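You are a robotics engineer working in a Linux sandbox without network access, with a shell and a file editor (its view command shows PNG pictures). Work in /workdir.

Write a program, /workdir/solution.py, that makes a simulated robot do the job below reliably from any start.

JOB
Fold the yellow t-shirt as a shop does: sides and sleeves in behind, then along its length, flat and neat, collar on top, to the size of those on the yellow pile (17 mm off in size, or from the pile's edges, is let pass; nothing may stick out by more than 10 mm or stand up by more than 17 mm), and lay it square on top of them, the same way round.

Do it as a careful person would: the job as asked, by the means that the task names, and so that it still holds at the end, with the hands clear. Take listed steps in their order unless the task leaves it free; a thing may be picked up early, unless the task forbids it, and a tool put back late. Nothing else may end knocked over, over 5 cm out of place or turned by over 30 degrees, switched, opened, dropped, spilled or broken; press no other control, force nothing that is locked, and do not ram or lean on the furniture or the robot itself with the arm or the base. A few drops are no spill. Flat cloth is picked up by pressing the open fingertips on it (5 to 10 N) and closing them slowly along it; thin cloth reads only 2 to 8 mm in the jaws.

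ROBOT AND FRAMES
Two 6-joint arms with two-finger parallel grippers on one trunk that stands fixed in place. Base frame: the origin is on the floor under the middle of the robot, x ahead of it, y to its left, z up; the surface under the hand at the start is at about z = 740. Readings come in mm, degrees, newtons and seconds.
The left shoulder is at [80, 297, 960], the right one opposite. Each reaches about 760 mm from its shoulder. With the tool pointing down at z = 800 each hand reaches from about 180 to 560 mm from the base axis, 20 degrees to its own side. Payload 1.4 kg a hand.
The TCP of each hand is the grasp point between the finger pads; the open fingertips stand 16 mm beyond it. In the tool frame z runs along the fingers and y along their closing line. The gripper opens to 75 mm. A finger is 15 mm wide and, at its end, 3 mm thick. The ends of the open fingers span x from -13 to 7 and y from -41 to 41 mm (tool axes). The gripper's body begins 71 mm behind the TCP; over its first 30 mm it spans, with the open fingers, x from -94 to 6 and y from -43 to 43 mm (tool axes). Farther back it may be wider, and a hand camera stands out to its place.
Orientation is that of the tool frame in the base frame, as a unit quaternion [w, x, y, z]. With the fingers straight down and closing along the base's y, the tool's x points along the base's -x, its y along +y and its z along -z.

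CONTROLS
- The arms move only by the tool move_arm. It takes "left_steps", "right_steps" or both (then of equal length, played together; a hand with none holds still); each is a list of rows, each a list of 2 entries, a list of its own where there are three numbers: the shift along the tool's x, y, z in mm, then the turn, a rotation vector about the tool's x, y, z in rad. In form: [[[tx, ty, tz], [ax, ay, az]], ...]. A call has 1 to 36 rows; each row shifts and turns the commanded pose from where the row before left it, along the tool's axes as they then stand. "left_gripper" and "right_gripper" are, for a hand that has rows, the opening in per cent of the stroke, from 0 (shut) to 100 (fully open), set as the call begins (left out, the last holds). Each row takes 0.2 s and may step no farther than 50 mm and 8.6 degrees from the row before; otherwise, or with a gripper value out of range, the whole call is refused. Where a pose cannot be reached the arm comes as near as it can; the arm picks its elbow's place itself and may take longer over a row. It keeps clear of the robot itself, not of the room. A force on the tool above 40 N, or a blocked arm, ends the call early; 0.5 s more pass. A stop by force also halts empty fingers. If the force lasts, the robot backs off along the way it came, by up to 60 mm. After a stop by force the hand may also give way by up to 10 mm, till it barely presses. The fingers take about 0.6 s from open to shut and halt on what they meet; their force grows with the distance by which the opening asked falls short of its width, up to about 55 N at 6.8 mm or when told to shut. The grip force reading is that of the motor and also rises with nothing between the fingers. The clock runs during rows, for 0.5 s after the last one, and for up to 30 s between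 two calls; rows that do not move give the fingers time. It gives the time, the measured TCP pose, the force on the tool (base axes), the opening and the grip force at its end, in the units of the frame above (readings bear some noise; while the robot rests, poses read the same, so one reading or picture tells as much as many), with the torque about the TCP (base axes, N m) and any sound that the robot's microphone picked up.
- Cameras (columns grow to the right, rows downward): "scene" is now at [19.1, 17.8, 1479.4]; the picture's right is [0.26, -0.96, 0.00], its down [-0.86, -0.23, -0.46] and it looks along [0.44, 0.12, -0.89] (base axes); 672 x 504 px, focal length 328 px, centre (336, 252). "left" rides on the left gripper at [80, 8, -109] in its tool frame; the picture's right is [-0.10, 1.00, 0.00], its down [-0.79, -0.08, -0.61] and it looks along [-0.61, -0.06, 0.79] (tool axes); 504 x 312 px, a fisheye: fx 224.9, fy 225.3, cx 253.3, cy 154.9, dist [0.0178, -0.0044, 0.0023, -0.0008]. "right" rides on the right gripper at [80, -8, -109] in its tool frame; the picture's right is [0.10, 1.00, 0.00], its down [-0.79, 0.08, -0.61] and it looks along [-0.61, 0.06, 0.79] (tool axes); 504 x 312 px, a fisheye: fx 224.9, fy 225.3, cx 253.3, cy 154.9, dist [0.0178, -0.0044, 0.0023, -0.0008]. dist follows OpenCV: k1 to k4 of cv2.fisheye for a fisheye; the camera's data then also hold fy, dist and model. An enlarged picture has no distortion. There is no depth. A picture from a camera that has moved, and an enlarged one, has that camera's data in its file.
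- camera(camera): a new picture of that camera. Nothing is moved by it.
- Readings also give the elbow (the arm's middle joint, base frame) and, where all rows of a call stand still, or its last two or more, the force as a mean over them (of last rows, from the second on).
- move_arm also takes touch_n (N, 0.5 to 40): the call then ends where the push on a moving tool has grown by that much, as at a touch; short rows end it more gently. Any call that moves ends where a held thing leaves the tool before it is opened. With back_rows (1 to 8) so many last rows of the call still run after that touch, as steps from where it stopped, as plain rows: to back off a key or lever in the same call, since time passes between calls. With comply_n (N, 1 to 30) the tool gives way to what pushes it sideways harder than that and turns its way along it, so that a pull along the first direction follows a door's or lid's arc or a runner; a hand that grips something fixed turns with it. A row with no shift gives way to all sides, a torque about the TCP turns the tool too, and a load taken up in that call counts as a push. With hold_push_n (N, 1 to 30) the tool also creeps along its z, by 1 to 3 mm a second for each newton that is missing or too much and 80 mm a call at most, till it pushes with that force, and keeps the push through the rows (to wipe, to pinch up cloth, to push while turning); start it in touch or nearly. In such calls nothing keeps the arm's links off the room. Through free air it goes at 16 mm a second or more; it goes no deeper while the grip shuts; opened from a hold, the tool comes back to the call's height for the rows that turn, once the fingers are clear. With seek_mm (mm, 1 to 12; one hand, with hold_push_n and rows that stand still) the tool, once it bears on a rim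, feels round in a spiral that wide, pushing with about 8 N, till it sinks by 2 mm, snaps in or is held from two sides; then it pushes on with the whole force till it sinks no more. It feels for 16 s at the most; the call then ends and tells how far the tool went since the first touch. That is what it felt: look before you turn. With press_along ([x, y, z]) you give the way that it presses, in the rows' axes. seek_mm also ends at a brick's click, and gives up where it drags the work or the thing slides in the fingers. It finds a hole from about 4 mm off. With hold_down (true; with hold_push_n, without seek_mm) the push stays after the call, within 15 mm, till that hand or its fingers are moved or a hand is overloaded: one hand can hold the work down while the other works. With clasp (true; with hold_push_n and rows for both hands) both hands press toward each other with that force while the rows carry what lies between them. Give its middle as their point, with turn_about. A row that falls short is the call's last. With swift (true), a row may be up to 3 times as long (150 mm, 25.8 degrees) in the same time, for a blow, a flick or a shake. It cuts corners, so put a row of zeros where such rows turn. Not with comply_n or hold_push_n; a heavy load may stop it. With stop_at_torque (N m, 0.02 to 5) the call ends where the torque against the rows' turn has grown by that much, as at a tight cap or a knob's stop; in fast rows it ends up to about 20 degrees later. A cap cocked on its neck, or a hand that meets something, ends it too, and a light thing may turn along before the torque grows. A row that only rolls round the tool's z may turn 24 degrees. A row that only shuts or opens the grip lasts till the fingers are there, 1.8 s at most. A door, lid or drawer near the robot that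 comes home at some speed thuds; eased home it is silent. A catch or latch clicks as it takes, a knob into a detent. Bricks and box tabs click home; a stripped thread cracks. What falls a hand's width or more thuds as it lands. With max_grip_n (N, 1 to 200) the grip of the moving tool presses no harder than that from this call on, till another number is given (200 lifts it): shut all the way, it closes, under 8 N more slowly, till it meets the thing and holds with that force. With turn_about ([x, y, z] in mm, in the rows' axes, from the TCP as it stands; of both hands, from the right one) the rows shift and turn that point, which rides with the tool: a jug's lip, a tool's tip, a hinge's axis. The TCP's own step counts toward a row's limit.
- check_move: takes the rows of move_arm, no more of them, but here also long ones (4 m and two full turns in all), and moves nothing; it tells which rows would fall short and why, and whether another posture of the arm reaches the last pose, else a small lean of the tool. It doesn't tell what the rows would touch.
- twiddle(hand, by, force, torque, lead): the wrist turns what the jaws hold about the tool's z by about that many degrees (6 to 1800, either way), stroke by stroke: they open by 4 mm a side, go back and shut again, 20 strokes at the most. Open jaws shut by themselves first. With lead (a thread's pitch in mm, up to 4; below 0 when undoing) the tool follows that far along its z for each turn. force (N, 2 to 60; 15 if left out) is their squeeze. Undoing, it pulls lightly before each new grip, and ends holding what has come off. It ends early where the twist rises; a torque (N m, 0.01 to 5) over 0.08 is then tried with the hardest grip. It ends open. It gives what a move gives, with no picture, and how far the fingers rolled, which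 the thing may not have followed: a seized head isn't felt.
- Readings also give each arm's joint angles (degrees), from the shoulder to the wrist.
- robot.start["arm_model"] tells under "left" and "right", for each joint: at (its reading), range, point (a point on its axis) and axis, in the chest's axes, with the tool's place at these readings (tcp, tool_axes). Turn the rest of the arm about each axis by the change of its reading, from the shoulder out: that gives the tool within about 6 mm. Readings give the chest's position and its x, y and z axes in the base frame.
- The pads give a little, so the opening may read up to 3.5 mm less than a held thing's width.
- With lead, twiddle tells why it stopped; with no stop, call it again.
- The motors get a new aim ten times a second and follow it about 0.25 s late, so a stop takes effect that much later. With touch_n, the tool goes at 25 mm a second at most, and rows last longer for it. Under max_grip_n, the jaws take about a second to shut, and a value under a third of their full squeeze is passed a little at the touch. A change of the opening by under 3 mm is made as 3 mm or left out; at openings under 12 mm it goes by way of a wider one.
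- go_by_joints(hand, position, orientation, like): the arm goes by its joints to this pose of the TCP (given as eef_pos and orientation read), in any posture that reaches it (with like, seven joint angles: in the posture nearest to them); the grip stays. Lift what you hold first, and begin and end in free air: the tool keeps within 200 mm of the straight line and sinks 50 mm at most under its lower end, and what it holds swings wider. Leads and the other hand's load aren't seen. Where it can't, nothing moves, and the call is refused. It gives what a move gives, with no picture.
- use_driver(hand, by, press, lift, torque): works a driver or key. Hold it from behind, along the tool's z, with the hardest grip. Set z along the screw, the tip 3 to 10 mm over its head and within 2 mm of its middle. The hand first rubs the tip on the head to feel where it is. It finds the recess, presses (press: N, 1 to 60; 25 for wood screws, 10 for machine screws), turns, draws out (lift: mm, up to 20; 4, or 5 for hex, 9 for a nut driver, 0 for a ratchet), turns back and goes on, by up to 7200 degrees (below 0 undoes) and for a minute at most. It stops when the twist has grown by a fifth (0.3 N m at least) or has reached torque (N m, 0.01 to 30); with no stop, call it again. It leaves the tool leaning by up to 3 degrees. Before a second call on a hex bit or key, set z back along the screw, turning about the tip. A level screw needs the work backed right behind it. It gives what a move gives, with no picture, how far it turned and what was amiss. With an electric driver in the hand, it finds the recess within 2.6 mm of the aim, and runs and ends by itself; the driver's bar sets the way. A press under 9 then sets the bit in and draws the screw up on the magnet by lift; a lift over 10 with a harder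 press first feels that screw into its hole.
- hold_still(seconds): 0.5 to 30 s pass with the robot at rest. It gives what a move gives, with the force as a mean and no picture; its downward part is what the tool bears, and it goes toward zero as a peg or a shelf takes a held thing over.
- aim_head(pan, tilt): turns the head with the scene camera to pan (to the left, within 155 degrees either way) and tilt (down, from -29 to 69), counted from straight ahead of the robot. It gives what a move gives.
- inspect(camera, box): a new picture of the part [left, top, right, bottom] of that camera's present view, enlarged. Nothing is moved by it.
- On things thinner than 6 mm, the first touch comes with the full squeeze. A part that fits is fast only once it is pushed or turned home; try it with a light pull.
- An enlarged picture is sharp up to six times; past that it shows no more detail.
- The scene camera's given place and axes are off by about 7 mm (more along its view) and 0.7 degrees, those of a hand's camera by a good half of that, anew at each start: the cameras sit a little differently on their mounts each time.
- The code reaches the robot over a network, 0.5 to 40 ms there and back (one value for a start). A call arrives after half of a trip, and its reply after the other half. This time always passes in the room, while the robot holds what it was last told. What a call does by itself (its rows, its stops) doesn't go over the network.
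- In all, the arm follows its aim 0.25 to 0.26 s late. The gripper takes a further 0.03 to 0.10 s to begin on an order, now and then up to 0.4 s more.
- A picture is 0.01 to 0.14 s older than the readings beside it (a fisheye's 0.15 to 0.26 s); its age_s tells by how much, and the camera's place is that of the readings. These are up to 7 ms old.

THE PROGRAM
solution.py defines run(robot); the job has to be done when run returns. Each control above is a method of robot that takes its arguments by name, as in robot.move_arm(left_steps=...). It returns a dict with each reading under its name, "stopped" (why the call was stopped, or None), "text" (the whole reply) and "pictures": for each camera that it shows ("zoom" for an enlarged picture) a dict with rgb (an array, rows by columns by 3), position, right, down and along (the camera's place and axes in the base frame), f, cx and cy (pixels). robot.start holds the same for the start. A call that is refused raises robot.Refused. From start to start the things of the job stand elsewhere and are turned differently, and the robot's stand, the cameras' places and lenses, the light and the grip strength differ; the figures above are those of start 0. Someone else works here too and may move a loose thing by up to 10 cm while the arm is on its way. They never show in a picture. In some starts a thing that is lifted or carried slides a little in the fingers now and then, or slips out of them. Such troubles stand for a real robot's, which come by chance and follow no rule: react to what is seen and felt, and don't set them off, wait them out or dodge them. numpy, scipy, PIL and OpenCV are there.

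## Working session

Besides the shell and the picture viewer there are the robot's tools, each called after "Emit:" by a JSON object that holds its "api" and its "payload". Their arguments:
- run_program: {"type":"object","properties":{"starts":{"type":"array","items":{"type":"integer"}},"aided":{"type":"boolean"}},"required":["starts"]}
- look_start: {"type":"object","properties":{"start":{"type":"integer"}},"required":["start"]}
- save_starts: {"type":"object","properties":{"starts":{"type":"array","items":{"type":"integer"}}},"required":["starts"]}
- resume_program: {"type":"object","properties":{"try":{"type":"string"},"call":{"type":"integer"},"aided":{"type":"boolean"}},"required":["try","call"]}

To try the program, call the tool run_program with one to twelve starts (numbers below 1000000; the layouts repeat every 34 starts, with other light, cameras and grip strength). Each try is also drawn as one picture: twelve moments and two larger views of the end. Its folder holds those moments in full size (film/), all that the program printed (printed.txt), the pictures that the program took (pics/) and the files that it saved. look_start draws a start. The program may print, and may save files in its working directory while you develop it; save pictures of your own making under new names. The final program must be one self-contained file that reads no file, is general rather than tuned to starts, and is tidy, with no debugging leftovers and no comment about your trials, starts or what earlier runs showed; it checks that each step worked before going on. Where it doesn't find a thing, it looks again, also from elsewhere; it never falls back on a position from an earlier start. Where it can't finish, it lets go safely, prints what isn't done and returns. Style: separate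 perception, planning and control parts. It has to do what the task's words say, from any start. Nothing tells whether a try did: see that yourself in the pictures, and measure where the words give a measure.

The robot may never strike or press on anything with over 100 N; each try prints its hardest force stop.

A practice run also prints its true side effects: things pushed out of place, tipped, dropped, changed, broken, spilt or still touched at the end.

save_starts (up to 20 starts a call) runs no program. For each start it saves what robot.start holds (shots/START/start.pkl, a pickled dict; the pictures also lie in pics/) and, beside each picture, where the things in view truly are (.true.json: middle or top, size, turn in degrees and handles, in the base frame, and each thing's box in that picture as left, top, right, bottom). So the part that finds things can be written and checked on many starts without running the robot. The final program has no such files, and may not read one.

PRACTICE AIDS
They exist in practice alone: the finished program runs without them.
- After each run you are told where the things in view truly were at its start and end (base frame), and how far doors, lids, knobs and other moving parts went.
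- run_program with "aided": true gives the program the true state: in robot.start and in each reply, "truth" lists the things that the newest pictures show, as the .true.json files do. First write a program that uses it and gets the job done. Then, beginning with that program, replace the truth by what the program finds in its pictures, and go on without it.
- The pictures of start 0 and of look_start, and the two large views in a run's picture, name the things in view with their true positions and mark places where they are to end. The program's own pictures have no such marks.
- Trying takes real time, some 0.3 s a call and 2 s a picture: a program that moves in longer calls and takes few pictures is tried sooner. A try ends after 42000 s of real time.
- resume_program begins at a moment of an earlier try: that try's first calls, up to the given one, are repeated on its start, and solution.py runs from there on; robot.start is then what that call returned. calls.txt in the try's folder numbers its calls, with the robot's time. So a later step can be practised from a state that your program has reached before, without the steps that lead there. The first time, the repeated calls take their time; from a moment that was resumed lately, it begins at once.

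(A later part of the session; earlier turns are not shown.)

View /tmp/a.png

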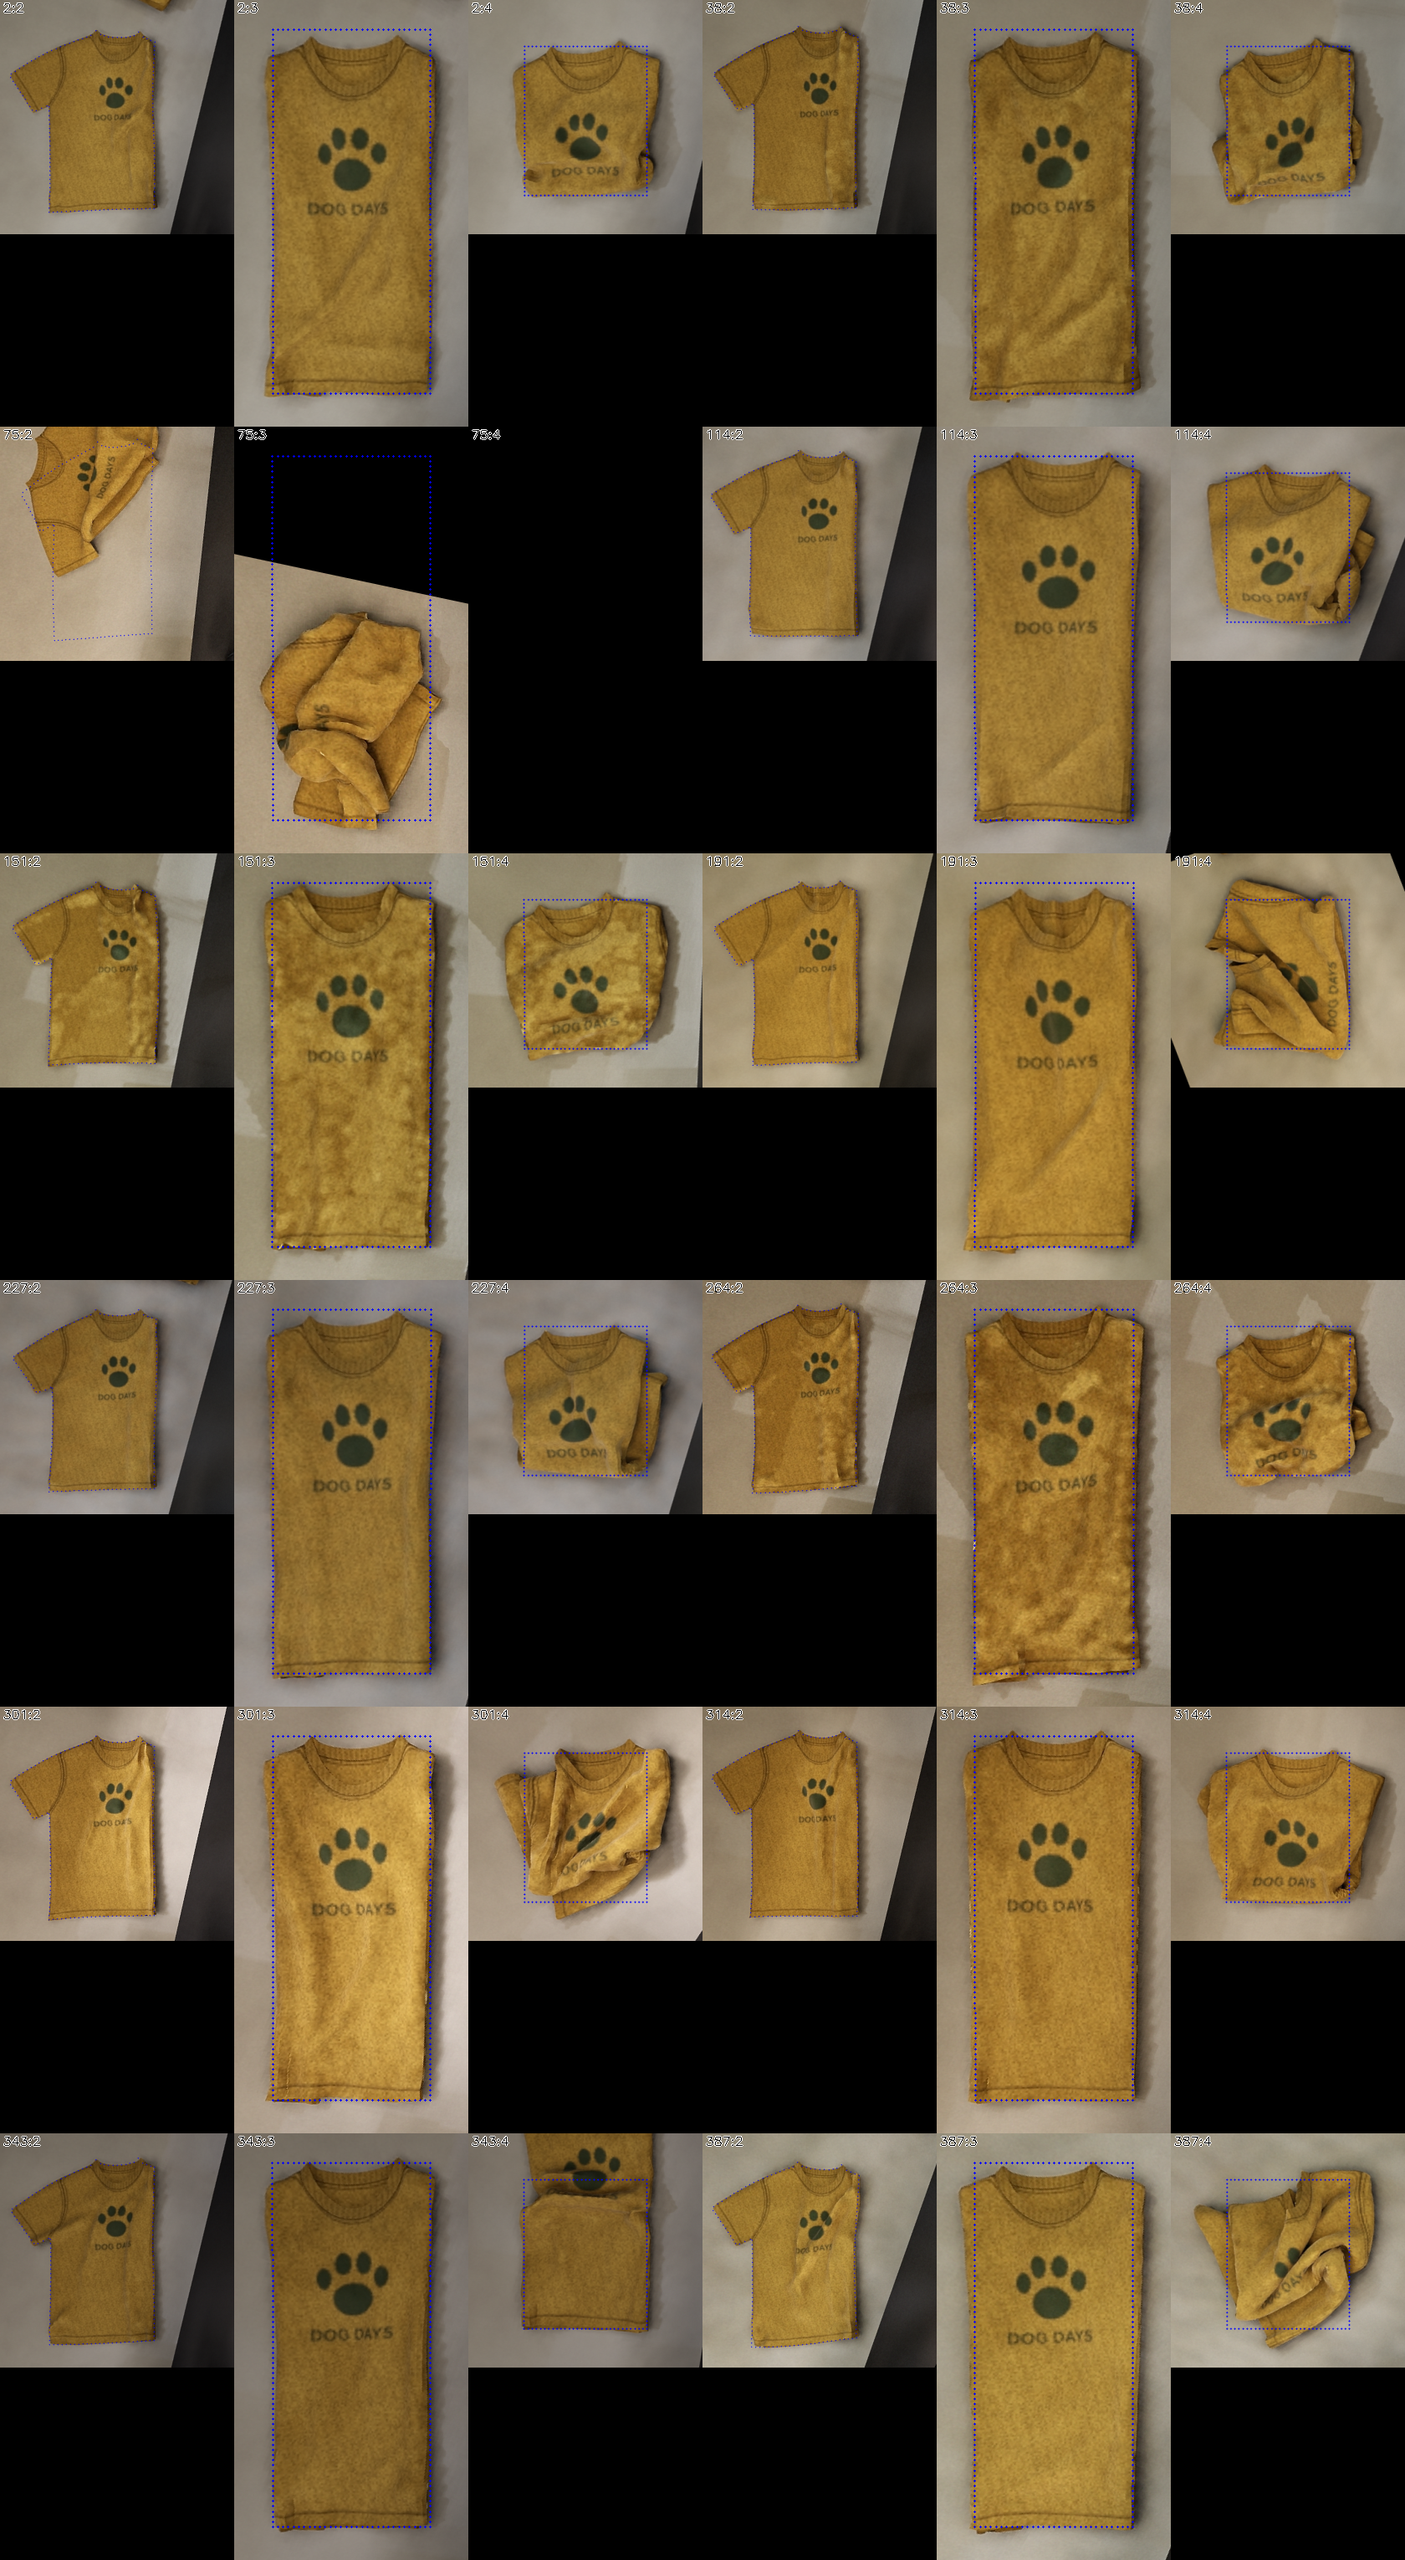

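```bash
cd /workdir/dev; cat job3.py p10.py
```

```text
SIDE = {"left": 1, "right": -1}
def folded_outline(hem, shoulder):
    """face up, with the flap on the -v side folded under"""
    return np.vstack([[(0, -hem), (0, 164.5)], HALF_OUTLINE[1:], HALF_OUTLINE[-2:-6:-1] * (1, -1), [(418, -shoulder)]])

class Job3(Job):
    def fold_under(self, F, side, spots, field, rise, back, drag=0, taut=10):
        """side: of the fold line (1 left, -1 right); rise: (inward, height) points on the way up"""
        m = self.m
        g = {}
        for h in HANDS:
            tip = above(spots[h], 2)
            ways = [[Goal(tip, wrap(F.angle + turn + off), 8)] for turn in (0, 180) for off in (0, -12, 12, -24, 24)]
            costs = [self.cost(h, w) + 0.25 * abs(off) + self.cost(h, [w[0].but(np.r_[-side * F.v * rise[-1][0], rise[-1][1]], slack=0.5)]) for w, off in zip(ways, (0, -12, 12, -24, 24) * 2)]
            g[h] = ways[int(np.argmin(costs))][0]; note(f"  under {h} heading {g[h].heading:.0f} costs {np.round(costs).astype(int)}")
        self.pinch(g, field)
        got = {h: F.local(m.arms[h].tip[:2]) for h in g}
        def line(w, z, slack=0.5, share=1.0):
            return {h: replace(g[h], tip=above(F.at(got[h][0] - SIDE[h] * taut / 2 * share, got[h][1] - side * w), z), slack=slack) for h in HANDS}
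        m.glide([line(*rise[0], share=0.3)] + [line(*p) for p in rise[1:]], step=30)
        state(m, "top"); self.zoom(rect(F, -60, 500, 300), 800)
        m.glide([line(*back), line(16, 24, 0.3)] + [line(14 - drag, 22, 0.3)] * bool(drag) + [line(4 - drag, 14, 0.2, 0.5)], step=25)
        self.release({h: np.r_[side * F.v * 12, 55] for h in g})
    def choose(self, options):
        """options: (penalty, goals); the goals that the arms meet best"""
        costs = []
        for penalty, goals in options:
            _, miss, gap = solve_both(self.m.chains, goals, {})
            costs.append(penalty + miss + 2 * max(34 - gap, 0))
        note(f"  choose {np.round(costs).astype(int)}")
        return options[int(np.argmin(costs))][1]
    def clamp(self, g, field, opening, z):
        m = self.m
        low = (opening / 2 + 3) * abs(np.sin(np.radians(g["left"].tilt)))
        g = {h: x.but(UP * low) for h, x in g.items()}
        m.travel({h: x.but(UP * 80) for h, x in g.items()}, opening)
        self.calibrate(g, field, z)
        m.glide([{h: x.but(UP * 40) for h, x in g.items()}], step=15)
        self.press(g)
        m.glide([{h: m.arms[h].goal.but(-UP * low) for h in g}], step=low / 5, opening=0, rest=2)
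        note("  landed " + str({h: ((m.arms[h].tip - g[h].tip).round(1), m.arms[h].opening) for h in g}))
    def roll_under(self, S, fold, edges, field, style, high, out=140, extra=45):
        m = self.m
        at = fold + 25 * (style != "across")
        inside, tilt = {"side": (23, 0), "across": (19, 0), "edge": (10, 12)}[style]
        spot = {h: above(S.at(at, edges[h] - SIDE[h] * inside), 2) for h in HANDS}
        if style == "across":
            options = [(0.2 * (180 + a - 180 + b), {"left": Goal(spot["left"], S.angle - 90 + a, 22, slack=0.03), "right": Goal(spot["right"], S.angle + 90 + b, 25, slack=0.03)}) for a in (25, 35, 45) for b in (0, 15, 30)]
        else:
            options = [(0.2 * (abs(a) + abs(b)), {"left": Goal(spot["left"], S.angle + a, 12, -tilt, slack=0.03), "right": Goal(spot["right"], S.angle + 180 + b, 12, -tilt, slack=0.03)}) for a in (0, -20, 20) for b in (0, -20, 20)]
        g = self.choose(options)
        if tilt: self.clamp(g, field, 56, 748)
        else: self.pinch(g, field, 38, 748)
        got = {h: S.local(m.arms[h].tip[:2]) for h in g}; note(f"  got {got}")
        def ridge(d, z, slack=0.6):
            return {h: replace(g[h], tip=above(S.at(at + d, got[h][1] + 3 * SIDE[h]), z), slack=slack) for h in HANDS}
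        hem_end = out - (at - 15 - high) - 20
        end = hem_end - fold - extra + (at - fold)
        note(f"  roll {style} high {high} hem_end {hem_end:.0f} end {end:.0f}")
        m.glide([ridge(20, 45), ridge(out, high)], step=28)
        state(m, "top"); self.zoom(rect(S, -60, 500, 220), 800)
        m.glide([ridge(hem_end, 0.8 * high), ridge(end + 75, 0.55 * high), ridge(end + 12, 36, 0.4), ridge(end, 24, 0.3)], step=25)
        self.release({h: np.r_[-S.u * 12 * (style != "side") + S.v * SIDE[h] * 8, 55] for h in g})
        return Frame(S.at(fold + end, 0), S.angle)
    def carry(self, K, length, corners, Q, field, tilt, inside):
        m = self.m
        spot = {h: above(K.at(corners[h][0] - 30, corners[h][1] - SIDE[h] * inside), 2) for h in HANDS}
        g = self.choose([(0.2 * (abs(a) + abs(b)), {"left": Goal(spot["left"], K.angle + a, 10, -tilt, slack=0.02), "right": Goal(spot["right"], K.angle + b, 10, tilt, slack=0.02)}) for a in (0, -15, 15) for b in (15, 25, 35)])
        self.clamp(g, field, 60, 755)
        got = {h: K.local(m.arms[h].tip[:2]) for h in g}; note(f"  got {got}")
        held = np.mean([got[h][0] for h in g])
        R = centred(Q.at(109, 0), Q.angle, length); up = PILE_Z - TABLE_Z
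        def pair(F, u, z, slack=0.6):
            return {h: replace(g[h], tip=above(F.at(got[h][0] - held + u, got[h][1] + 3 * SIDE[h]), z), heading=g[h].heading + F.angle - K.angle, slack=slack) for h in HANDS}
        top = up + held + 55
        start, end = K.at(0.55 * held, 0), R.at(0, 0)
        swing = [pair(Frame(start + (end - start) * s, K.angle + (R.angle - K.angle) * s), 0, top) for s in (0.25, 0.5, 0.75, 1)]
        m.glide([pair(K, held - 8, 45, 0.3), pair(K, 0.7 * held, 0.8 * held), pair(K, 0.55 * held, top)] + swing, step=30)
        state(m, "hang"); self.zoom(rect(R, -100, 330, 220), 850)
        m.glide([pair(R, 0, up + held + 12), pair(R, 0.45 * held, up + 0.7 * held), pair(R, held - 18, up + 40, 0.4), pair(R, held, up + 22, 0.3)], step=22)
        self.release({h: np.r_[R.v * SIDE[h] * 14, 55] for h in g}, 44)

def within_reach(base, packet):
    """How far a place of the pile is from one where both hands can lay the packet on it."""
    def miss(at, angle):
        corner = at + np.exp(1j * np.radians(angle)) * complex(70, 75)
        beyond = [330 - np.real(at), np.abs(corner - complex(*base)) - 580, 2 * (-12 - angle), 2 * (angle - 32), np.imag(at) + 170]
        return np.sqrt(sum(np.maximum(b, 0) ** 2 for b in beyond)) + 0.1 * np.hypot(np.abs(at - (370 - 215j)), 2 * (angle - 12))
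    return miss

def run(robot):
    J = Job3(robot); m = J.m
    view = J.look(); F, share = find_flat_shirt(view)
    Q, share = find_pile(view, F.at(*OUTLINE.T))
    def shape_of(F, outline, name):
        view = J.look(rect(F, -60, 500, 300)); mask = view.blob(rect(F, 0, 400)) & (view.grid.fill(rect(Q, -20, 235, 112)) == 0)
        s = Shape(view.contour(mask), F, outline)
        note(f"{name}: shift {F.local(s.frame.origin)} {s.frame.angle - F.angle:.1f} share {s.share:.2f} strain {s.strain:.1f}")
        keep(name, view, s.frame, [s.at(*along_outline(outline, 10).T)])
        return s, mask, view.grid.distance(mask)
    s, mask, field = shape_of(F, OUTLINE, "0")
    drag = 65
    T = centred((455, 105), -77, 432)
    J.turn(s, T, field)
    s, mask, field = shape_of(T, OUTLINE, "1")
    hem, shoulder = 90, 95
    F = s.frame
    J.fold_under(F, -1, {"left": s.at(24, -hem), "right": s.at(394, -shoulder)}, field, [(15, 50), (70, 140), (150, 188)], (145, 160), drag)
    s, mask, field = shape_of(Frame(F.at(0, -drag), F.angle), folded_outline(hem, shoulder), "2")
    F = s.frame
    u, v = side_edge(J.view, mask, F, -1, (10, 400)); line = line_fit(u, v); note(f"  near edge {v[::43]}")
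    spots = {}
    for h, at, width in (("left", 24, 180), ("right", 394, 188)):
        u = F.local(s.at(at, 92))[0]; spots[h] = F.at(u, np.polyval(line, u) + width)
    radius = [166, 178][VAR // 6 % 2]
    J.fold_under(F, 1, spots, field, [(186 - radius * np.cos(a), 4 + radius * np.sin(a)) for a in np.radians([15, 40, 65, 88])], (166, 158))
    def measure(F, length, z, name):
        view = J.look(rect(F, -60, length + 60, 200), z); mask = view.blob(rect(F, 0, length - 30)) & (view.grid.fill(rect(Q, -20, 235, 112)) == 0)
        S = square_up(view, mask, F, length)
        (ul, vl), (ur, vr) = side_edge(view, mask, S, 1, (10, length - 35)), side_edge(view, mask, S, -1, (10, length - 35))
        ev, eu = end_edge(view, mask, S, 1, (-85, 85)); end = np.percentile(eu, 95); k = len(vl) // 9
        note(f"{name}: shift {F.local(S.origin)} {S.angle - F.angle:.1f} left {vl[::k]} right {vr[::k]} end {eu[::17]}")
        keep(name, view, S, [rect(S, 0, length)], z=z, **(dict(u=(-40, 470), v=(-140, 140)) if length > 300 else dict(u=(-60, 300), v=(-180, 180))))
        return S, end, {"left": (ul, vl), "right": (ur, vr)}, (ev, eu), view.grid.distance(mask)
    S, end, sides, _, field = measure(F, 435, 748, "3")
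    fold = end - 230
    K = J.roll_under(S, fold, {h: np.interp(fold, *sides[h]) for h in HANDS}, field, ["side", "across", "edge"][VAR % 3], [120, 165][VAR // 3 % 2])
    K, end, sides, rim, field = measure(K, 229, 755, "4")
    packet = rect(K, 0, 229, 100)
    def pile(Q, other):
        J.look(rect(Q, -120, 350, 220))
        Q, share = find_pile(J.view, other); note(f"PILE {Q.at(108, 0)} {Q.angle:.1f} share {share:.2f}"); return Q
    home = Q = pile(Q, packet)
    miss = within_reach(m.chains["left"].points[0, :2], K)
    for attempt in range(3):
        plan = plan_push(m.chains["right"], Q, miss)
        if plan is None: break
        Q = pile(J.push(Q, *plan), packet)
    K, end, sides, rim, field = measure(K, 229, 755, "4")
    corners = {}
    for h in HANDS:
        v = np.interp(end - 55, *sides[h]); corners[h] = (min(np.interp(v - SIDE[h] * 22, *rim), end - 15), v)
    note(f"  corners {corners}")
    J.carry(Frame(K.origin, wrap(K.angle)), end, corners, Q, field, [7, 16][VAR % 2], [8, 17][VAR // 2 % 2])
    view = J.look(rect(Q, -100, 330, 200), 790)
    keep("5", view, Q, [rect(Q, -6, 223)], z=792, u=(-60, 300), v=(-180, 180))
    state(m, "end")
```

```bash
cd /workdir/dev; cat job2.py; cat ctl.py
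```

```text
PARK = {"left": Goal(np.array([150.0, 540, 1000]), 70, 10, slack=1), "right": Goal(np.array([90.0, -540, 1000]), -82, 10, slack=1)}
def above(xy, z=0.0): return np.r_[xy, TABLE_Z + z]
def wrap(degrees): return (degrees + 180) % 360 - 180
def between(a, b, shift, turn, length=432):
    mid = a.at(length / 2, 0) + shift * (b.at(length / 2, 0) - a.at(length / 2, 0))
    return centred(mid, a.angle + turn * (b.angle - a.angle), length)
def half_outline(hem, shoulder):
    """face down, with the flap on the +v side folded in"""
    return np.vstack([[(0, hem), (418, shoulder)], OUTLINE[OUTLINE[:, 1] < 80][:-1], [(0, -164.5)]])

PILE_HALF = np.array([108.0, 91.0])
PILE_RADIUS = 80.0

@dataclass
class Push:
    """A steady push on an edge of the pile (0 to 3), off its middle by the offset. The fields may be arrays."""
    edge: int
    length: float
    offset: float

    def slide(self, middle, angle, share=1.0):
        """The pile's middle (as a complex number) and angle after this share of the push; it slides along an arc."""
        done = self.length * share
        turn = -self.offset / PILE_RADIUS ** 2 * done
        return (middle + np.exp(1j * (np.radians(angle + 90 * self.edge) + turn / 2)) * done * np.sinc(turn / 2 / np.pi),
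                angle + np.degrees(turn))

    def contact(self, middle, angle, share, back=0.0):
        """Where the fingertips then are, and the way that they push (complex numbers)."""
        middle, angle = self.slide(middle, angle, share)
        way = np.exp(1j * np.radians(angle + 90 * self.edge))
        return middle + way * (1j * self.offset - PILE_HALF[self.edge % 2] - 9 - back), way

    def roomy(self, middle, angle, base, nearer):
        """Whether a hand that doesn't lean over the pile has the reach and the room for it, roughly."""
        fine = np.abs(self.offset) < PILE_HALF[1 - self.edge % 2] - 36
        for share, back in ((0.0, PUSH_START), (1.0, 0)):
            tip, way = self.contact(middle, angle, share, back)
            reach, bent = np.abs(tip - base), way / (tip - base) * np.abs(tip - base)
            fine = fine & (reach < 485 + 100 * np.maximum(bent.real, 0) + 80 * np.abs(bent.imag)) & (reach > 190)
            for corner in (tip - way * (130 + 55j), tip - way * (130 - 55j)):
                fine = fine & ((corner.real > PLATE[1, 0] + 10) | (np.abs(corner.imag) > PLATE[1, 1] + 10))
        return fine & (np.real(self.slide(middle, angle)[0]) > np.minimum(np.real(middle), 340) - nearer)

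    def goal(self, frame, stance, share, back=0.0, z=9.0):
        """The hand's goal; its stance is forehand (1) or backhand (-1), and a tilt."""
        middle = complex(*frame.at(PILE_HALF[0], 0))
        tip, _ = self.contact(middle, frame.angle, share, back)
        heading = wrap(frame.angle + 90 * (self.edge + 1 - stance[0])) + self.slide(middle, frame.angle, share)[1] - frame.angle
        return Goal(above((tip.real, tip.imag), z), heading, 26 * stance[0], stance[1], slack=0.05)

    def stance(self, chain, frame):
        """The best stance in which the hand doesn't lean over the pile, or None."""
        rated = []
        for side in (1, -1):
            start = self.goal(frame, (side, 0), 0)
            outward = np.sign((start.tip - chain.points[0])[:2] @ direction(start.heading + 90))
            for tilt in (0, 11, 22):
                q, least = None, 90.0
                for share, back in ((0, PUSH_START), (0.5, 0), (1, 0)):
                    goal = self.goal(frame, (side, outward * tilt), share, back)
                    q, _ = chain.solve(goal, q)
                    got = chain.goal(q, goal.heading)
                    fits = np.linalg.norm(got.tip - goal.tip) < 2 and abs(got.tilt - goal.tilt) < 5 and abs(got.heading - goal.heading) < 7
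                    least = min(least, got.lean * side if fits else -90)
                rated.append((min(least, 18) - 0.7 * tilt, least, (side, outward * tilt)))
                if least > 10: break
        return max((r for r in rated if r[1] > -4), default=[None])[-1]

PUSH_START = 22.0
def plan_push(chain, frame, miss, nearer=10):
    """The first of the one or two pushes that best bring the miss down, with its stance; None if none is worth it."""
    options = Push(*(a.ravel() for a in np.meshgrid(np.arange(4), np.r_[20:100:11, 112:330:16], np.linspace(-70, 70, 15))))
    effort = 8 + 0.05 * options.length + 6 * (options.edge % 2 == 0)
    base, middle = complex(*chain.points[0, :2]), complex(*frame.at(PILE_HALF[0], 0))
    first = np.nonzero(options.roomy(middle, frame.angle, base, nearer))[0]
    halfway = [a[first, None] for a in options.slide(middle, frame.angle)]
    then = np.where(options.roomy(*halfway, base, nearer), effort + miss(*options.slide(*halfway)), np.inf).min(1)
    cost = effort[first] + np.minimum(miss(*halfway)[:, 0], then + 12)
    for i in np.argsort(cost)[:40]:
        if cost[i] > miss(middle, frame.angle) - 8:
            break
        push = Push(*(a[first[i]] for a in astuple(options)))
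        stance = push.stance(chain, frame)
        if stance:
            return push, stance
    return None

def tow_legs(S, got, held, length, Q, top=320, hem_u=185):
    lean = {"left": 35, "right": 0}
    middle = np.mean([got[h][0] for h in got])
    def pair(xy, angle, z, slack=0.5):
        F = Frame(xy, angle)
        return {h: Goal(above(F.at(got[h][0] - middle, got[h][1] + 3 * np.sign(got[h][1])), z), angle + 90, lean[h], slack=slack) for h in HANDS}
    up, back = PILE_Z - TABLE_Z, Q.angle - 180
    tow = hem_u - (held - top) - 30
    entry = Q.at(265, 45)
    start = S.at(middle, 0)
    rest = held - hem_u
    end = 224 - (length - held) - 4
    return [[pair(start - S.u * 8, S.angle, 50), pair(start + 0.25 * (entry - start) - S.u * 40, S.angle, 200),
             pair(entry, S.angle + 0.7 * (back - S.angle), up + top), pair(Q.at(210, 0), back, up + top)],
            [pair(Q.at(tow, 0), back, up + top)], [pair(Q.at(-8, 0), back, up + rest)],
            [pair(Q.at(end * np.sin(a) - 8 * np.cos(a), 0), back, up + 30 + (rest - 30) * np.cos(a) * (1 - 0.1 * np.sin(2 * a))) for a in np.radians([20, 40, 60, 78, 90])]]

class Job:
    def __init__(self, robot):
        self.robot, self.m = robot, Motion(robot)
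        robot.aim_head(pan=-10, tilt=60)
        self.scene = None
    def zoom(self, poly, z=750):
        px = self.scene.project(np.c_[poly, np.full(len(poly), z)])
        mid, half = (px.max(0) + px.min(0)) / 2, ((px.max(0) - px.min(0)) / 2 / (4, 3)).max() * np.array([4, 3])
        half = np.minimum(half, (336, 252)); mid = np.clip(mid, half, (672, 504) - half)
        r = self.robot.inspect(camera="scene", box=[int(x) for x in np.r_[mid - half, mid + half]])
        for t in r.get("truth", []):
            if "own_corners" in t: note(f"  TRUTH top {t['top_z']} own {t['own_corners']} neck {t.get('neck')} corners {t['corners']}".replace(".0", ""))
            elif "folded" in t["name"]: note(f"  SLAB {t['centre']} {t['yaw'] + 90} tilt {t['tilt']}".replace(".0", ""))
        return Camera(r["pictures"]["zoom"])
    def look(self, poly=None, z=CLOTH_Z):
        self.m.travel(PARK)
        if poly is None:
            self.scene = Camera(self.robot.camera(camera="scene")["pictures"]["scene"])
        self.view = View([self.scene] if poly is None else [self.zoom(poly)], z)
        return self.view
    def calibrate(self, hands, field, z=CLOTH_Z):
        for h in hands:
            cam = Camera(self.robot.camera(camera=h)["pictures"][h]); a = self.m.arms[h]
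            a.learn_fingers(cam); a.learn_place(cam, self.view.grid, field, z)
    def cost(self, hand, goals):
        q, total = None, 0.0
        for goal in goals:
            q, miss = self.m.chains[hand].solve(goal, q); total += miss
        return total
    def best(self, hand, ways):
        costs = [self.cost(hand, way) for way in ways]; note(f"  costs {hand} {np.round(costs).astype(int)}")
        return ways[int(np.argmin(costs))]
    def press(self, goals, harder=0):
        m = self.m
        out = {h: (g.tip - m.chains[h].points[0]) * (1, 1, 0) for h, g in goals.items()}
        reach = {h: np.linalg.norm(o) for h, o in out.items()}
        down = {h: -UP - out[h] / reach[h] * 0.004 * max(reach[h] - 470, 0) for h in goals}
        depth = {h: np.interp(reach[h], (200, 350, 560), (8, 13, 17)) + harder for h in goals}
        m.glide([goals, {h: g.but(down[h] * depth[h]) for h, g in goals.items()}], step=12)
        for _ in range(2):
            more = {h: depth[h] - (m.arms[h].tip[2] - m.arms[h].goal.tip[2]) for h in goals}
            more = {h: m.arms[h].goal.but(down[h] * d) for h, d in more.items() if d > 4}
            if more: note("  deeper " + str(list(more))); m.glide([more], step=12)
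        state(m, "press", goals)
    def pinch(self, goals, field, opening=40, z=CLOTH_Z):
        m = self.m
        m.travel({h: g.but(UP * 70) for h, g in goals.items()}, opening)
        if field is not None: self.calibrate(goals, field, z)
        m.glide([{h: g.but(UP * 28) for h, g in goals.items()}], step=15)
        todo = dict(goals)
        for attempt in range(3):
            self.press(todo, 2 * attempt)
            m.grip(todo, 0, max_grip_n=40)
            note("  landed " + str({h: ((m.arms[h].tip - goals[h].tip).round(1), m.arms[h].opening) for h in todo}))
            todo = {h: g for h, g in todo.items() if m.arms[h].opening < 0.8}
            if not todo: return True
            note("  MISSED " + str(list(todo)))
            m.glide([{h: g.but(UP * 22) for h, g in todo.items()}], step=15)
            m.grip(todo, opening + 10 * attempt + 10)
        return False
    def release(self, ways, opening=40, sweep=None):
        m = self.m
        state(m, "laid", ways)
        m.grip(ways, opening)
        route = [{h: m.arms[h].goal.but(sweep[h] * s + UP * sweep[h][2] * (1 - s)) for h in ways} for s in (0.15, 1)] if sweep else [{h: m.arms[h].goal for h in ways}]
        m.glide(route[:2 * bool(sweep)] + [{h: route[-1][h].but(w, slack=0.5) for h, w in ways.items()}], step=20)
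    def turn(self, shape, F1, field):
        m = self.m; F0 = shape.frame
        frames = [between(F0, F1, min(1, 1.8 * s), s) for s in np.linspace(0, 1, 7)]
        def way(heading, uv, lean):
            return [Goal(above(F.at(*uv), 10 if i else 2), heading + F.angle - F0.angle, lean, slack=0.6 if i else 0) for i, F in enumerate(frames)]
        chosen = {}
        for h, holds, lean in (("left", [(30, 135)], 5), ("right", [(362, -165), (325, -205), (280, -185), (230, -135)], 20)):
            for hold in holds:
                uv = F0.local(shape.at(*hold))
                chosen[h] = self.best(h, [way(x, uv, lean)[::3] for x in range(-60, 141, 20)])
                if self.cost(h, chosen[h]) < 25: break
            note(f"  hold {h} {hold} heading {chosen[h][0].heading}")
        self.pinch({h: w[0] for h, w in chosen.items()}, field)
        ways = {h: way(w[0].heading, F0.local(m.arms[h].tip[:2]), w[0].lean) for h, w in chosen.items()}
        m.glide([{h: w[0].but(UP * 10) for h, w in ways.items()}] + [{h: w[i] for h, w in ways.items()} for i in range(1, len(frames))], step=25)
        self.release({h: UP * 55 for h in ways})
    def flip(self, shape, G, hem, shoulder, field, taut=10, top=340):
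        m = self.m; F = shape.frame
        spots = {"left": (26, -hem), "right": (394, -shoulder)}
        g = {h: Goal(above(shape.at(*spots[h]), 2), F.angle + 180, 12) for h in HANDS}
        self.pinch(g, field)
        span = np.linalg.norm((m.arms["left"].tip - m.arms["right"].tip)[:2]) + taut
        end = {"left": np.array([26, hem * 0.96]), "right": np.array([26 + span, shoulder * 0.97])}
        def line(back, z, slack=1.0):
            return {h: Goal(above(G.at(end[h][0], end[h][1] - back), z), G.angle + 180, 12, slack=slack) for h in HANDS}
        first = {h: g[h].but(np.r_[F.v * 20, 60], slack=.5) for h in HANDS}
        m.glide([first, line(335, top)], step=35)
        state(m, "top"); self.zoom(rect(G, -60, 500, 330), 900)
        m.glide([line(250, 235), line(45, 38), line(0, 14, .5)], step=25)
        self.release({h: np.r_[G.v * 12, 55] for h in g})
    def fold_over(self, shape, edge, field, margin=20, sweep_z=12, opening=36):
        """fold the near flap over so that its edge comes to v = edge(u)"""
        m = self.m; F = shape.frame
        inside = {"left": 30, "right": margin}
        rim = {"left": (16, -164.5), "right": (329, -255)}
        g = {h: Goal(above(shape.at(*rim[h]) + F.v * (inside[h] - opening / 2), 2), F.angle + 180, 8) for h in HANDS}
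        self.pinch(g, field, opening)
        got = {h: F.local(m.arms[h].tip[:2]) for h in g}; note(f"  got {got}")
        def arc(a, z=None):
            goals = {}
            for h in HANDS:
                u = got[h][0]; r = edge(u) - got[h][1]
                v = edge(u) - r * np.cos(a) - {"left": 14, "right": 16}[h] * a / np.pi
                goals[h] = replace(g[h], tip=above(F.at(u, v), z if z is not None else 8 + 0.8 * r * np.sin(a) + 22 * a / np.pi), slack=.4)
            return goals
        m.glide([arc(a) for a in np.radians([25, 55, 90, 125, 155, 175])] + [arc(np.pi, 18)], step=22)
        self.release({h: np.r_[F.v * 12, 50] for h in g}, 24, {"left": np.r_[F.v * 30, -5], "right": np.r_[F.v * 50, sweep_z - 18]})
    def push(self, Q, push, stance):
        m = self.m; arm = m.arms["right"]
        middle, angle = push.slide(complex(*Q.at(108, 0)), Q.angle)
        note(f"  push {push.edge} {push.length:.0f} {push.offset:.0f} stance {stance[0]} {stance[1]:.0f} from {Q.at(108, 0)} {Q.angle:.1f} to {middle:.0f} {angle:.1f}")
        opening = np.interp(abs(stance[1]), (0, 11, 22), (60, 44, 28)); opening = min(opening, 2 * (PILE_HALF[1 - push.edge % 2] - 14 - abs(push.offset)))
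        rise = (opening / 2 + 3) * abs(np.sin(np.radians(stance[1])))
        start = push.goal(Q, stance, 0, PUSH_START, rise)
        m.travel({"right": start.but(UP * 85)}, opening)
        m.glide([{"right": start.but(UP * 28)}], step=20)
        self.press({"right": start}, -3)
        if arm.tip[2] > start.tip[2] + 18:
            note("  BLOCKED"); m.glide([{"right": start.but(UP * 90)}]); return Q
        arm.learn_touch(start.tip[2])
        m.glide([{"right": start.but(UP * 6)}] + [{"right": push.goal(Q, stance, s, 0, rise + 7)} for s in np.linspace(0, 1, int(push.length / 20) + 2)], step=16)
        state(m, "pushed", ["right"])
        m.glide([{"right": push.goal(Q, stance, 1, 22, 16)}, {"right": push.goal(Q, stance, 1, 40, 95).but(slack=0.5)}], step=25)
        return centred((middle.real, middle.imag), angle, 216)
    def tow_fold(self, S, length, corners, Q, field, inside=26, top=320, hem_u=185, sweep_z=26, opening=40):
        m = self.m
        lean = {"left": 35, "right": 0}
        g = {h: Goal(above(S.at(corners[h][0] - inside + opening / 2, corners[h][1]), 2), S.angle + 90, lean[h], slack=0.05) for h in HANDS}
        self.pinch(g, field, opening, 748)
        got = {h: S.local(m.arms[h].tip[:2]) for h in g}; note(f"  got {got}")
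< truncated lines 243-245 >
...m(rect(Q, -100, 450, 260), 830)
        self.release({h: np.r_[Q.u * 12, 50] for h in g}, 26, {h: np.r_[Q.u * 45, sweep_z - 30] for h in g})

def near(middle, angle, room=(0, 0, 0), pull=0.0):
    def miss(at, turned):
        off = np.abs([np.real(at) - middle[0], np.imag(at) - middle[1], 2 * (turned - angle)])
        return np.sqrt(sum(np.maximum(o - r, 0) ** 2 for o, r in zip(off, np.array(room) * (1, 1, 2)))) + pull * np.sqrt((off ** 2).sum(0))
    return miss

def workplace(strip):
    """How far a place of the pile is from one where both hands can lay the strip on it."""
    def miss(at, angle):
        corner = at + np.exp(1j * np.radians(angle)) * complex(*PILE_HALF)
        local = np.abs((corner - complex(*strip.at(215, 0))) / complex(*strip.u) + 0j)
        corner = (corner - complex(*strip.at(215, 0))) / complex(*strip.u)
        gap = np.hypot(np.maximum(np.abs(corner.real) - 215, 0), np.maximum(np.abs(corner.imag) - 95, 0))
        beyond = [305 - np.real(at), np.real(at) - 450, -265 - np.imag(at), 2 * (3 - angle), 2 * (angle - 28), 2 * (62 - gap)]
        return np.sqrt(sum(np.maximum(b, 0) ** 2 for b in beyond)) + 0.12 * np.hypot(np.abs(at - (375 - 240j)), 3 * (angle - 18))
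    return miss

# ---------------------------------------------------------------- control

FRICTION = np.radians([0.33, 1.0, 1.15, 1.85, 1.2, 1.5])     # how far each joint trails its command
FINGER_POINT = np.array([5.5, 2.5, 16.0])                     # the finger's point as the hand camera sees it, jaws shut
ROW_MM, ROW_RAD = 48.0, np.radians(8.3)
STROKE = 75.0


class Arm:
    """One arm: what it was told, what it reads, and what the pictures say about its true place."""

    def __init__(self, start, hand):
        self.hand, self.chain = hand, Chain(start, hand)
        # joint offsets (6), base shift (2), camera shift (3) and turn (3) on its mount
        self.errors = np.zeros(14)
        self.doubt = np.diag(np.r_[np.radians([0.9, 1.5, 1.5, 2.2, 1.6, 2.3]), 6, 6, 4, 4, 5, [0.006] * 3] ** 2)
        self.seen_at = None
        self.read(start)
        self.command, self.lead, self.goal = self.pose, np.zeros(6), self.chain.goal(self.q, 0.0)

    def read(self, reply):
        self.joints = np.radians(np.array(reply[self.hand + "_joint angles"])[Chain.JOINTS])
        self.pose = np.array(reply[self.hand + "_eef_pos"]), quaternion_matrix(reply[self.hand + "_orientation"])
        self.force = np.array(reply[self.hand + "_contact_force"])
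        self.opening = reply[self.hand + "_opening"]

    @property
    def q(self):
        """The joints as they truly stand."""
        return self.joints + self.errors[:6]

    @property
    def tip(self):
        return self.chain.tip(self.q)

    def friction(self, q):
        """The friction grows at the shoulder with the reach."""
        reach = np.linalg.norm((self.chain.tip(q) - self.chain.points[0])[:2])
        return FRICTION * np.r_[1, 1 + 0.0027 * max(reach - 200, 0), 1 + 0.0004 * max(reach - 200, 0), 1, 1, 1]

    def commands(self, postures):
        """Poses to command so that the joints, for all their friction, pass through these true postures."""
        now, lead, poses, told = self.q, self.lead, [], []
        for q in postures:
            way, band = q - now, self.friction(q)
            moves = np.abs(way) > np.radians(0.13)
            keeps = (lead * way > 0) & (np.abs(lead) > 0.6 * band) & (np.abs(lead) < 1.6 * band) & (len(postures) <= 4)
            lead = np.where(moves & ~keeps, np.sign(way) * band, lead)
            now = np.where(moves, q, now)
            told.append(now - self.errors[:6] + lead)
            poses.append(self.chain.forward(told[-1])[:2])
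        return poses, told

    def halted(self):
        """A stop has made the measured pose the commanded one."""
        self.command, self.lead = self.pose, np.zeros(6)
        self.goal = replace(self.chain.goal(self.q, self.goal.heading), slack=self.goal.slack)

    def _camera_at(self, camera, errors):
        """The hand camera's true pose if the arm had these errors."""
        read_tcp, read_tool, _, _ = self.chain.forward(self.joints)
        tcp, tool, _, _ = self.chain.forward(self.joints + errors[:6], np.r_[errors[6:8], 0])
        true = copy.copy(camera)
        true.position = tcp + tool @ (read_tool.T @ (camera.position - read_tcp) + errors[8:11])
        true.axes = tool @ Rot.from_rotvec(errors[11:]).as_matrix() @ read_tool.T @ camera.axes
        return true

    def true_camera(self, camera):
        return self._camera_at(camera, self.errors)

    def _slopes(self, measure):
        steps = np.diag(np.sqrt(np.diag(self.doubt)) * 0.01)
        here = measure(self.errors)
        return here, np.array([(measure(self.errors + s) - here) / s.sum() for s in steps]).T

    def _accept(self, errors, doubt):
        self.errors, self.doubt = errors, (doubt + doubt.T) / 2
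        self.chain.shift, self.chain.offsets = np.r_[errors[6:8], 0], errors[:6]

    def learn_fingers(self, camera):
        """Where the camera sits on its mount, from where it sees the empty fingers' points."""
        for side in (-1, 1):
            point = (FINGER_POINT + (0, self.opening / 2, 0)) * (1, side, 1)

            def pixel(errors):
                tcp, tool, _, _ = self.chain.forward(self.joints + errors[:6], np.r_[errors[6:8], 0])
                return self._camera_at(camera, errors).project(tcp + tool @ point)

            expected, slopes = self._slopes(pixel)
            seen = fingertip_pixel(camera, expected)
            spread = slopes @ self.doubt @ slopes.T + 1.5 ** 2 * np.eye(2)
            if seen is not None and (seen - expected) @ np.linalg.solve(spread, seen - expected) < 14:
                gain = self.doubt @ slopes.T @ np.linalg.inv(spread)
                self._accept(self.errors + gain @ (seen - expected), self.doubt - gain @ slopes @ self.doubt)

    def learn_touch(self, z):
        """The fingertips rest on something at height z."""
        def height(errors):
            return self.chain.tip(self.joints + errors[:6])[2:]

        expected, slopes = self._slopes(height)
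        spread = slopes @ self.doubt @ slopes.T + 1.5 ** 2
        gain = self.doubt @ slopes.T / spread
        note(f"  {self.hand} touch: off {expected[0] - z:.1f} sd {np.sqrt(spread[0, 0]):.1f}")
        self._accept(self.errors + gain @ (z - expected), self.doubt - gain @ slopes @ self.doubt)

    def learn_place(self, camera, grid, field, z=CLOTH_Z):
        """Where the arm truly is, from cloth edges that the scene camera has mapped. False if they don't match."""
        if self.seen_at is not None:
            moved = min(np.abs(self.joints - self.seen_at).max() / 0.4, 1.0)
            self.doubt[:6, :6] += np.eye(6) * np.radians(0.08 + 0.25 * moved) ** 2
        self.seen_at = self.joints
        pivot, true = self.tip, self.true_camera(camera)

        def move(errors):
            other = self._camera_at(camera, errors)
            turn = other.axes @ true.axes.T
            return np.r_[other.position - pivot - turn @ (true.position - pivot), Rot.from_matrix(turn).as_rotvec()]

        _, slopes = self._slopes(move)
        prior = slopes @ self.doubt @ slopes.T
        change, posterior, share, count = register(true, grid, field, prior, pivot, z)
        surprise = change @ np.linalg.solve(prior, change)
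        note(f"  {self.hand} sees: change {change[:3].round(1)} {np.degrees(change[3:]).round(1)} share {share:.2f} n {count} surprise {surprise:.0f}")
        if share < 0.45 or count < 80 or surprise > 70:
            return False
        gain = self.doubt @ slopes.T @ np.linalg.inv(prior)
        self._accept(self.errors + gain @ change, self.doubt - gain @ (prior - posterior) @ gain.T)
        return True


class Motion:
    """Moves both arms together along planned postures."""

    def __init__(self, robot):
        self.robot = robot
        self.arms = {hand: Arm(robot.start, hand) for hand in HANDS}
        self.chains = {hand: arm.chain for hand, arm in self.arms.items()}
        self.stopped = None

    def _read(self, reply):
        for arm in self.arms.values():
            arm.read(reply)
        self.reply = reply

    def _call(self, rows, opening=None, **options):
        for hand in rows:
            options[hand + "_steps"] = rows[hand]
            if opening is not None:
                options[hand + "_gripper"] = 100 * opening / STROKE
        self._read(self.robot.move_arm(**options))
        self.stopped = self.reply["stopped"]
        if self.stopped:
            note(f"  STOP {self.stopped}")
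            for hand in rows:
                self.arms[hand].halted()

    def _find_command(self, hands):
        """After a row fell short the commanded pose is unknown; a stop at the slightest push makes it the measured one."""
        for way in (1, -1, 1):
            self._call({hand: [[(self.arms[hand].pose[1].T @ UP * way * 6).tolist(), [0, 0, 0]]] * 3 for hand in hands},
                       touch_n=0.5)
            if self.stopped:
                return
        for hand in hands:
            self.arms[hand].halted()

    def follow(self, postures, opening=None, rest=0):
        """Play lists of true postures, one a row; opening is in mm. Gives the reason if it ended early."""
        count = max(len(way) for way in postures.values()) + rest
        plans = {hand: self.arms[hand].commands(list(way) + [way[-1]] * (count - len(way))) for hand, way in postures.items()}
        rows, last = [], {hand: self.arms[hand].command for hand in plans}
        for i in range(count):
            steps = {hand: (poses[i][0] - last[hand][0], Rot.from_matrix(last[hand][1].T @ poses[i][1]).as_rotvec())
                     for hand, (poses, _) in plans.items()}
            parts = int(max(max(np.linalg.norm(s) / ROW_MM, np.linalg.norm(t) / ROW_RAD) for s, t in steps.values())) + 1
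            for _ in range(parts):
                row = {}
                for hand, (shift, turn) in steps.items():
                    place, tool = last[hand]
                    last[hand] = place + shift / parts, tool @ Rot.from_rotvec(turn / parts).as_matrix()
                    row[hand] = [(tool.T @ shift / parts).tolist(), (turn / parts).tolist()], last[hand], plans[hand][1][i]
                rows.append(row)
        for first in range(0, len(rows), 36):
            chunk = rows[first:first + 36]
            self._call({hand: [row[hand][0] for row in chunk] for hand in plans}, opening)
            reason = self.stopped or next((text for key, text in self.reply.items() if "hand out of reach" in key), None)
            if reason:
                if not self.stopped:
                    note(f"  SHORT {[k[:5] for k in self.reply if 'out of reach' in k]} {reason}")
                    self._find_command(plans)
                return reason
            for hand in plans:
                _, self.arms[hand].command, told = chunk[-1][hand]
                self.arms[hand].lead = told - self.arms[hand].joints
        return None

    def postures(self):
        return {hand: arm.q for hand, arm in self.arms.items()}

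    def glide(self, route, step=25.0, opening=None, rest=0):
        """Move the fingertips through a list of {hand: goal}, in straight lines of `step` mm a row."""
        postures, now = {hand: [] for hand in route[0]}, self.postures()
        for ends in route:
            starts = {hand: self.arms[hand].goal for hand in ends}
            length = max(max(np.linalg.norm(ends[h].tip - starts[h].tip) / step,
                             np.abs(np.subtract(astuple(ends[h])[1:4], astuple(starts[h])[1:4])).max() / 6) for h in ends)
            count = max(1, int(np.ceil(length - 0.05)))
            for i in range(1, count + 1):
                now, miss, gap = solve_both(self.chains, {h: starts[h].toward(ends[h], i / count) for h in ends}, now)
                for hand in ends:
                    postures[hand].append(now[hand])
            if miss > 15 or gap < 30: note(f"  hard goal miss {miss:.0f} gap {gap:.0f} " + " ".join(f"{h[0]} {ends[h].tip.round()} q {np.degrees(now[h]).round()}" for h in ends))
            for hand in ends:
                self.arms[hand].goal = ends[hand]
        return self.follow(postures, opening, rest)

    def clearance(self, postures):
        """The least gap between the two arms in these postures."""
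        return ball_gaps(*(arm.chain.balls(postures.get(hand, arm.q)) for hand, arm in self.arms.items())).min()

    def travel(self, goals, opening=None):
        """Swing to the goals together, or one arm after the other where that keeps them farther apart."""
        ends, _, _ = solve_both(self.chains, goals, {h: q for h, q in self.postures().items() if h not in goals})

        def gap(order):
            at, least = {}, 40.0
            for hands in order:
                for share in np.linspace(0.1, 1, 10):
                    at.update({h: self.arms[h].q + share * (ends[h] - self.arms[h].q) for h in hands})
                    least = min(least, self.clearance(at))
            return least - 5 * len(order)

        order = max([[tuple(goals)]] + ([[("left",), ("right",)], [("right",), ("left",)]] if len(goals) > 1 else []), key=gap)
        if gap(order) < 25: note(f"  travel {order} gap {gap(order):.0f}")
        for hands in order:
            reason = self.swing({hand: ends[hand] for hand in hands}, opening)
            if reason:
                return reason
            for hand in hands:
                self.arms[hand].goal = goals[hand]
        return None

    def swing(self, ends, opening=None, clear=850.0):
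        """Go by the joints to these postures, with the empty fingertips kept high on the way."""
        count = 2
        for hand, end in ends.items():
            arm = self.arms[hand]
            poses = [arm.chain.forward(q)[:2] for q in np.linspace(arm.q, end, 9)]
            count = max(count, *(8 * max(np.linalg.norm(b[0] - a[0]) / 40, Rot.from_matrix(a[1].T @ b[1]).magnitude() / 0.125)
                                 for a, b in zip(poses, poses[1:])))
        count, postures = int(np.ceil(count)), {}
        for hand, end in ends.items():
            arm, way = self.arms[hand], []
            heights = arm.tip[2], arm.chain.tip(end)[2]
            for i, q in enumerate(np.linspace(arm.q, end, count + 1)[1:-1], 1):
                goal = arm.chain.goal(q, 0.0)
                height = min(clear, heights[0] + 25 * i, heights[1] + 25 * (count - i))
                way.append(arm.chain.solve(goal.but(UP * max(height - goal.tip[2], 0), slack=0.3), q)[0])
            postures[hand] = way + [end]
        return self.follow(postures, opening)

    def grip(self, hands, opening, **options):
        """Set the jaws and leave the arms as they are."""
        self._call({hand: [[[0, 0, 0], [0, 0, 0]]] for hand in hands}, opening, **options)
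        return self.stopped
```

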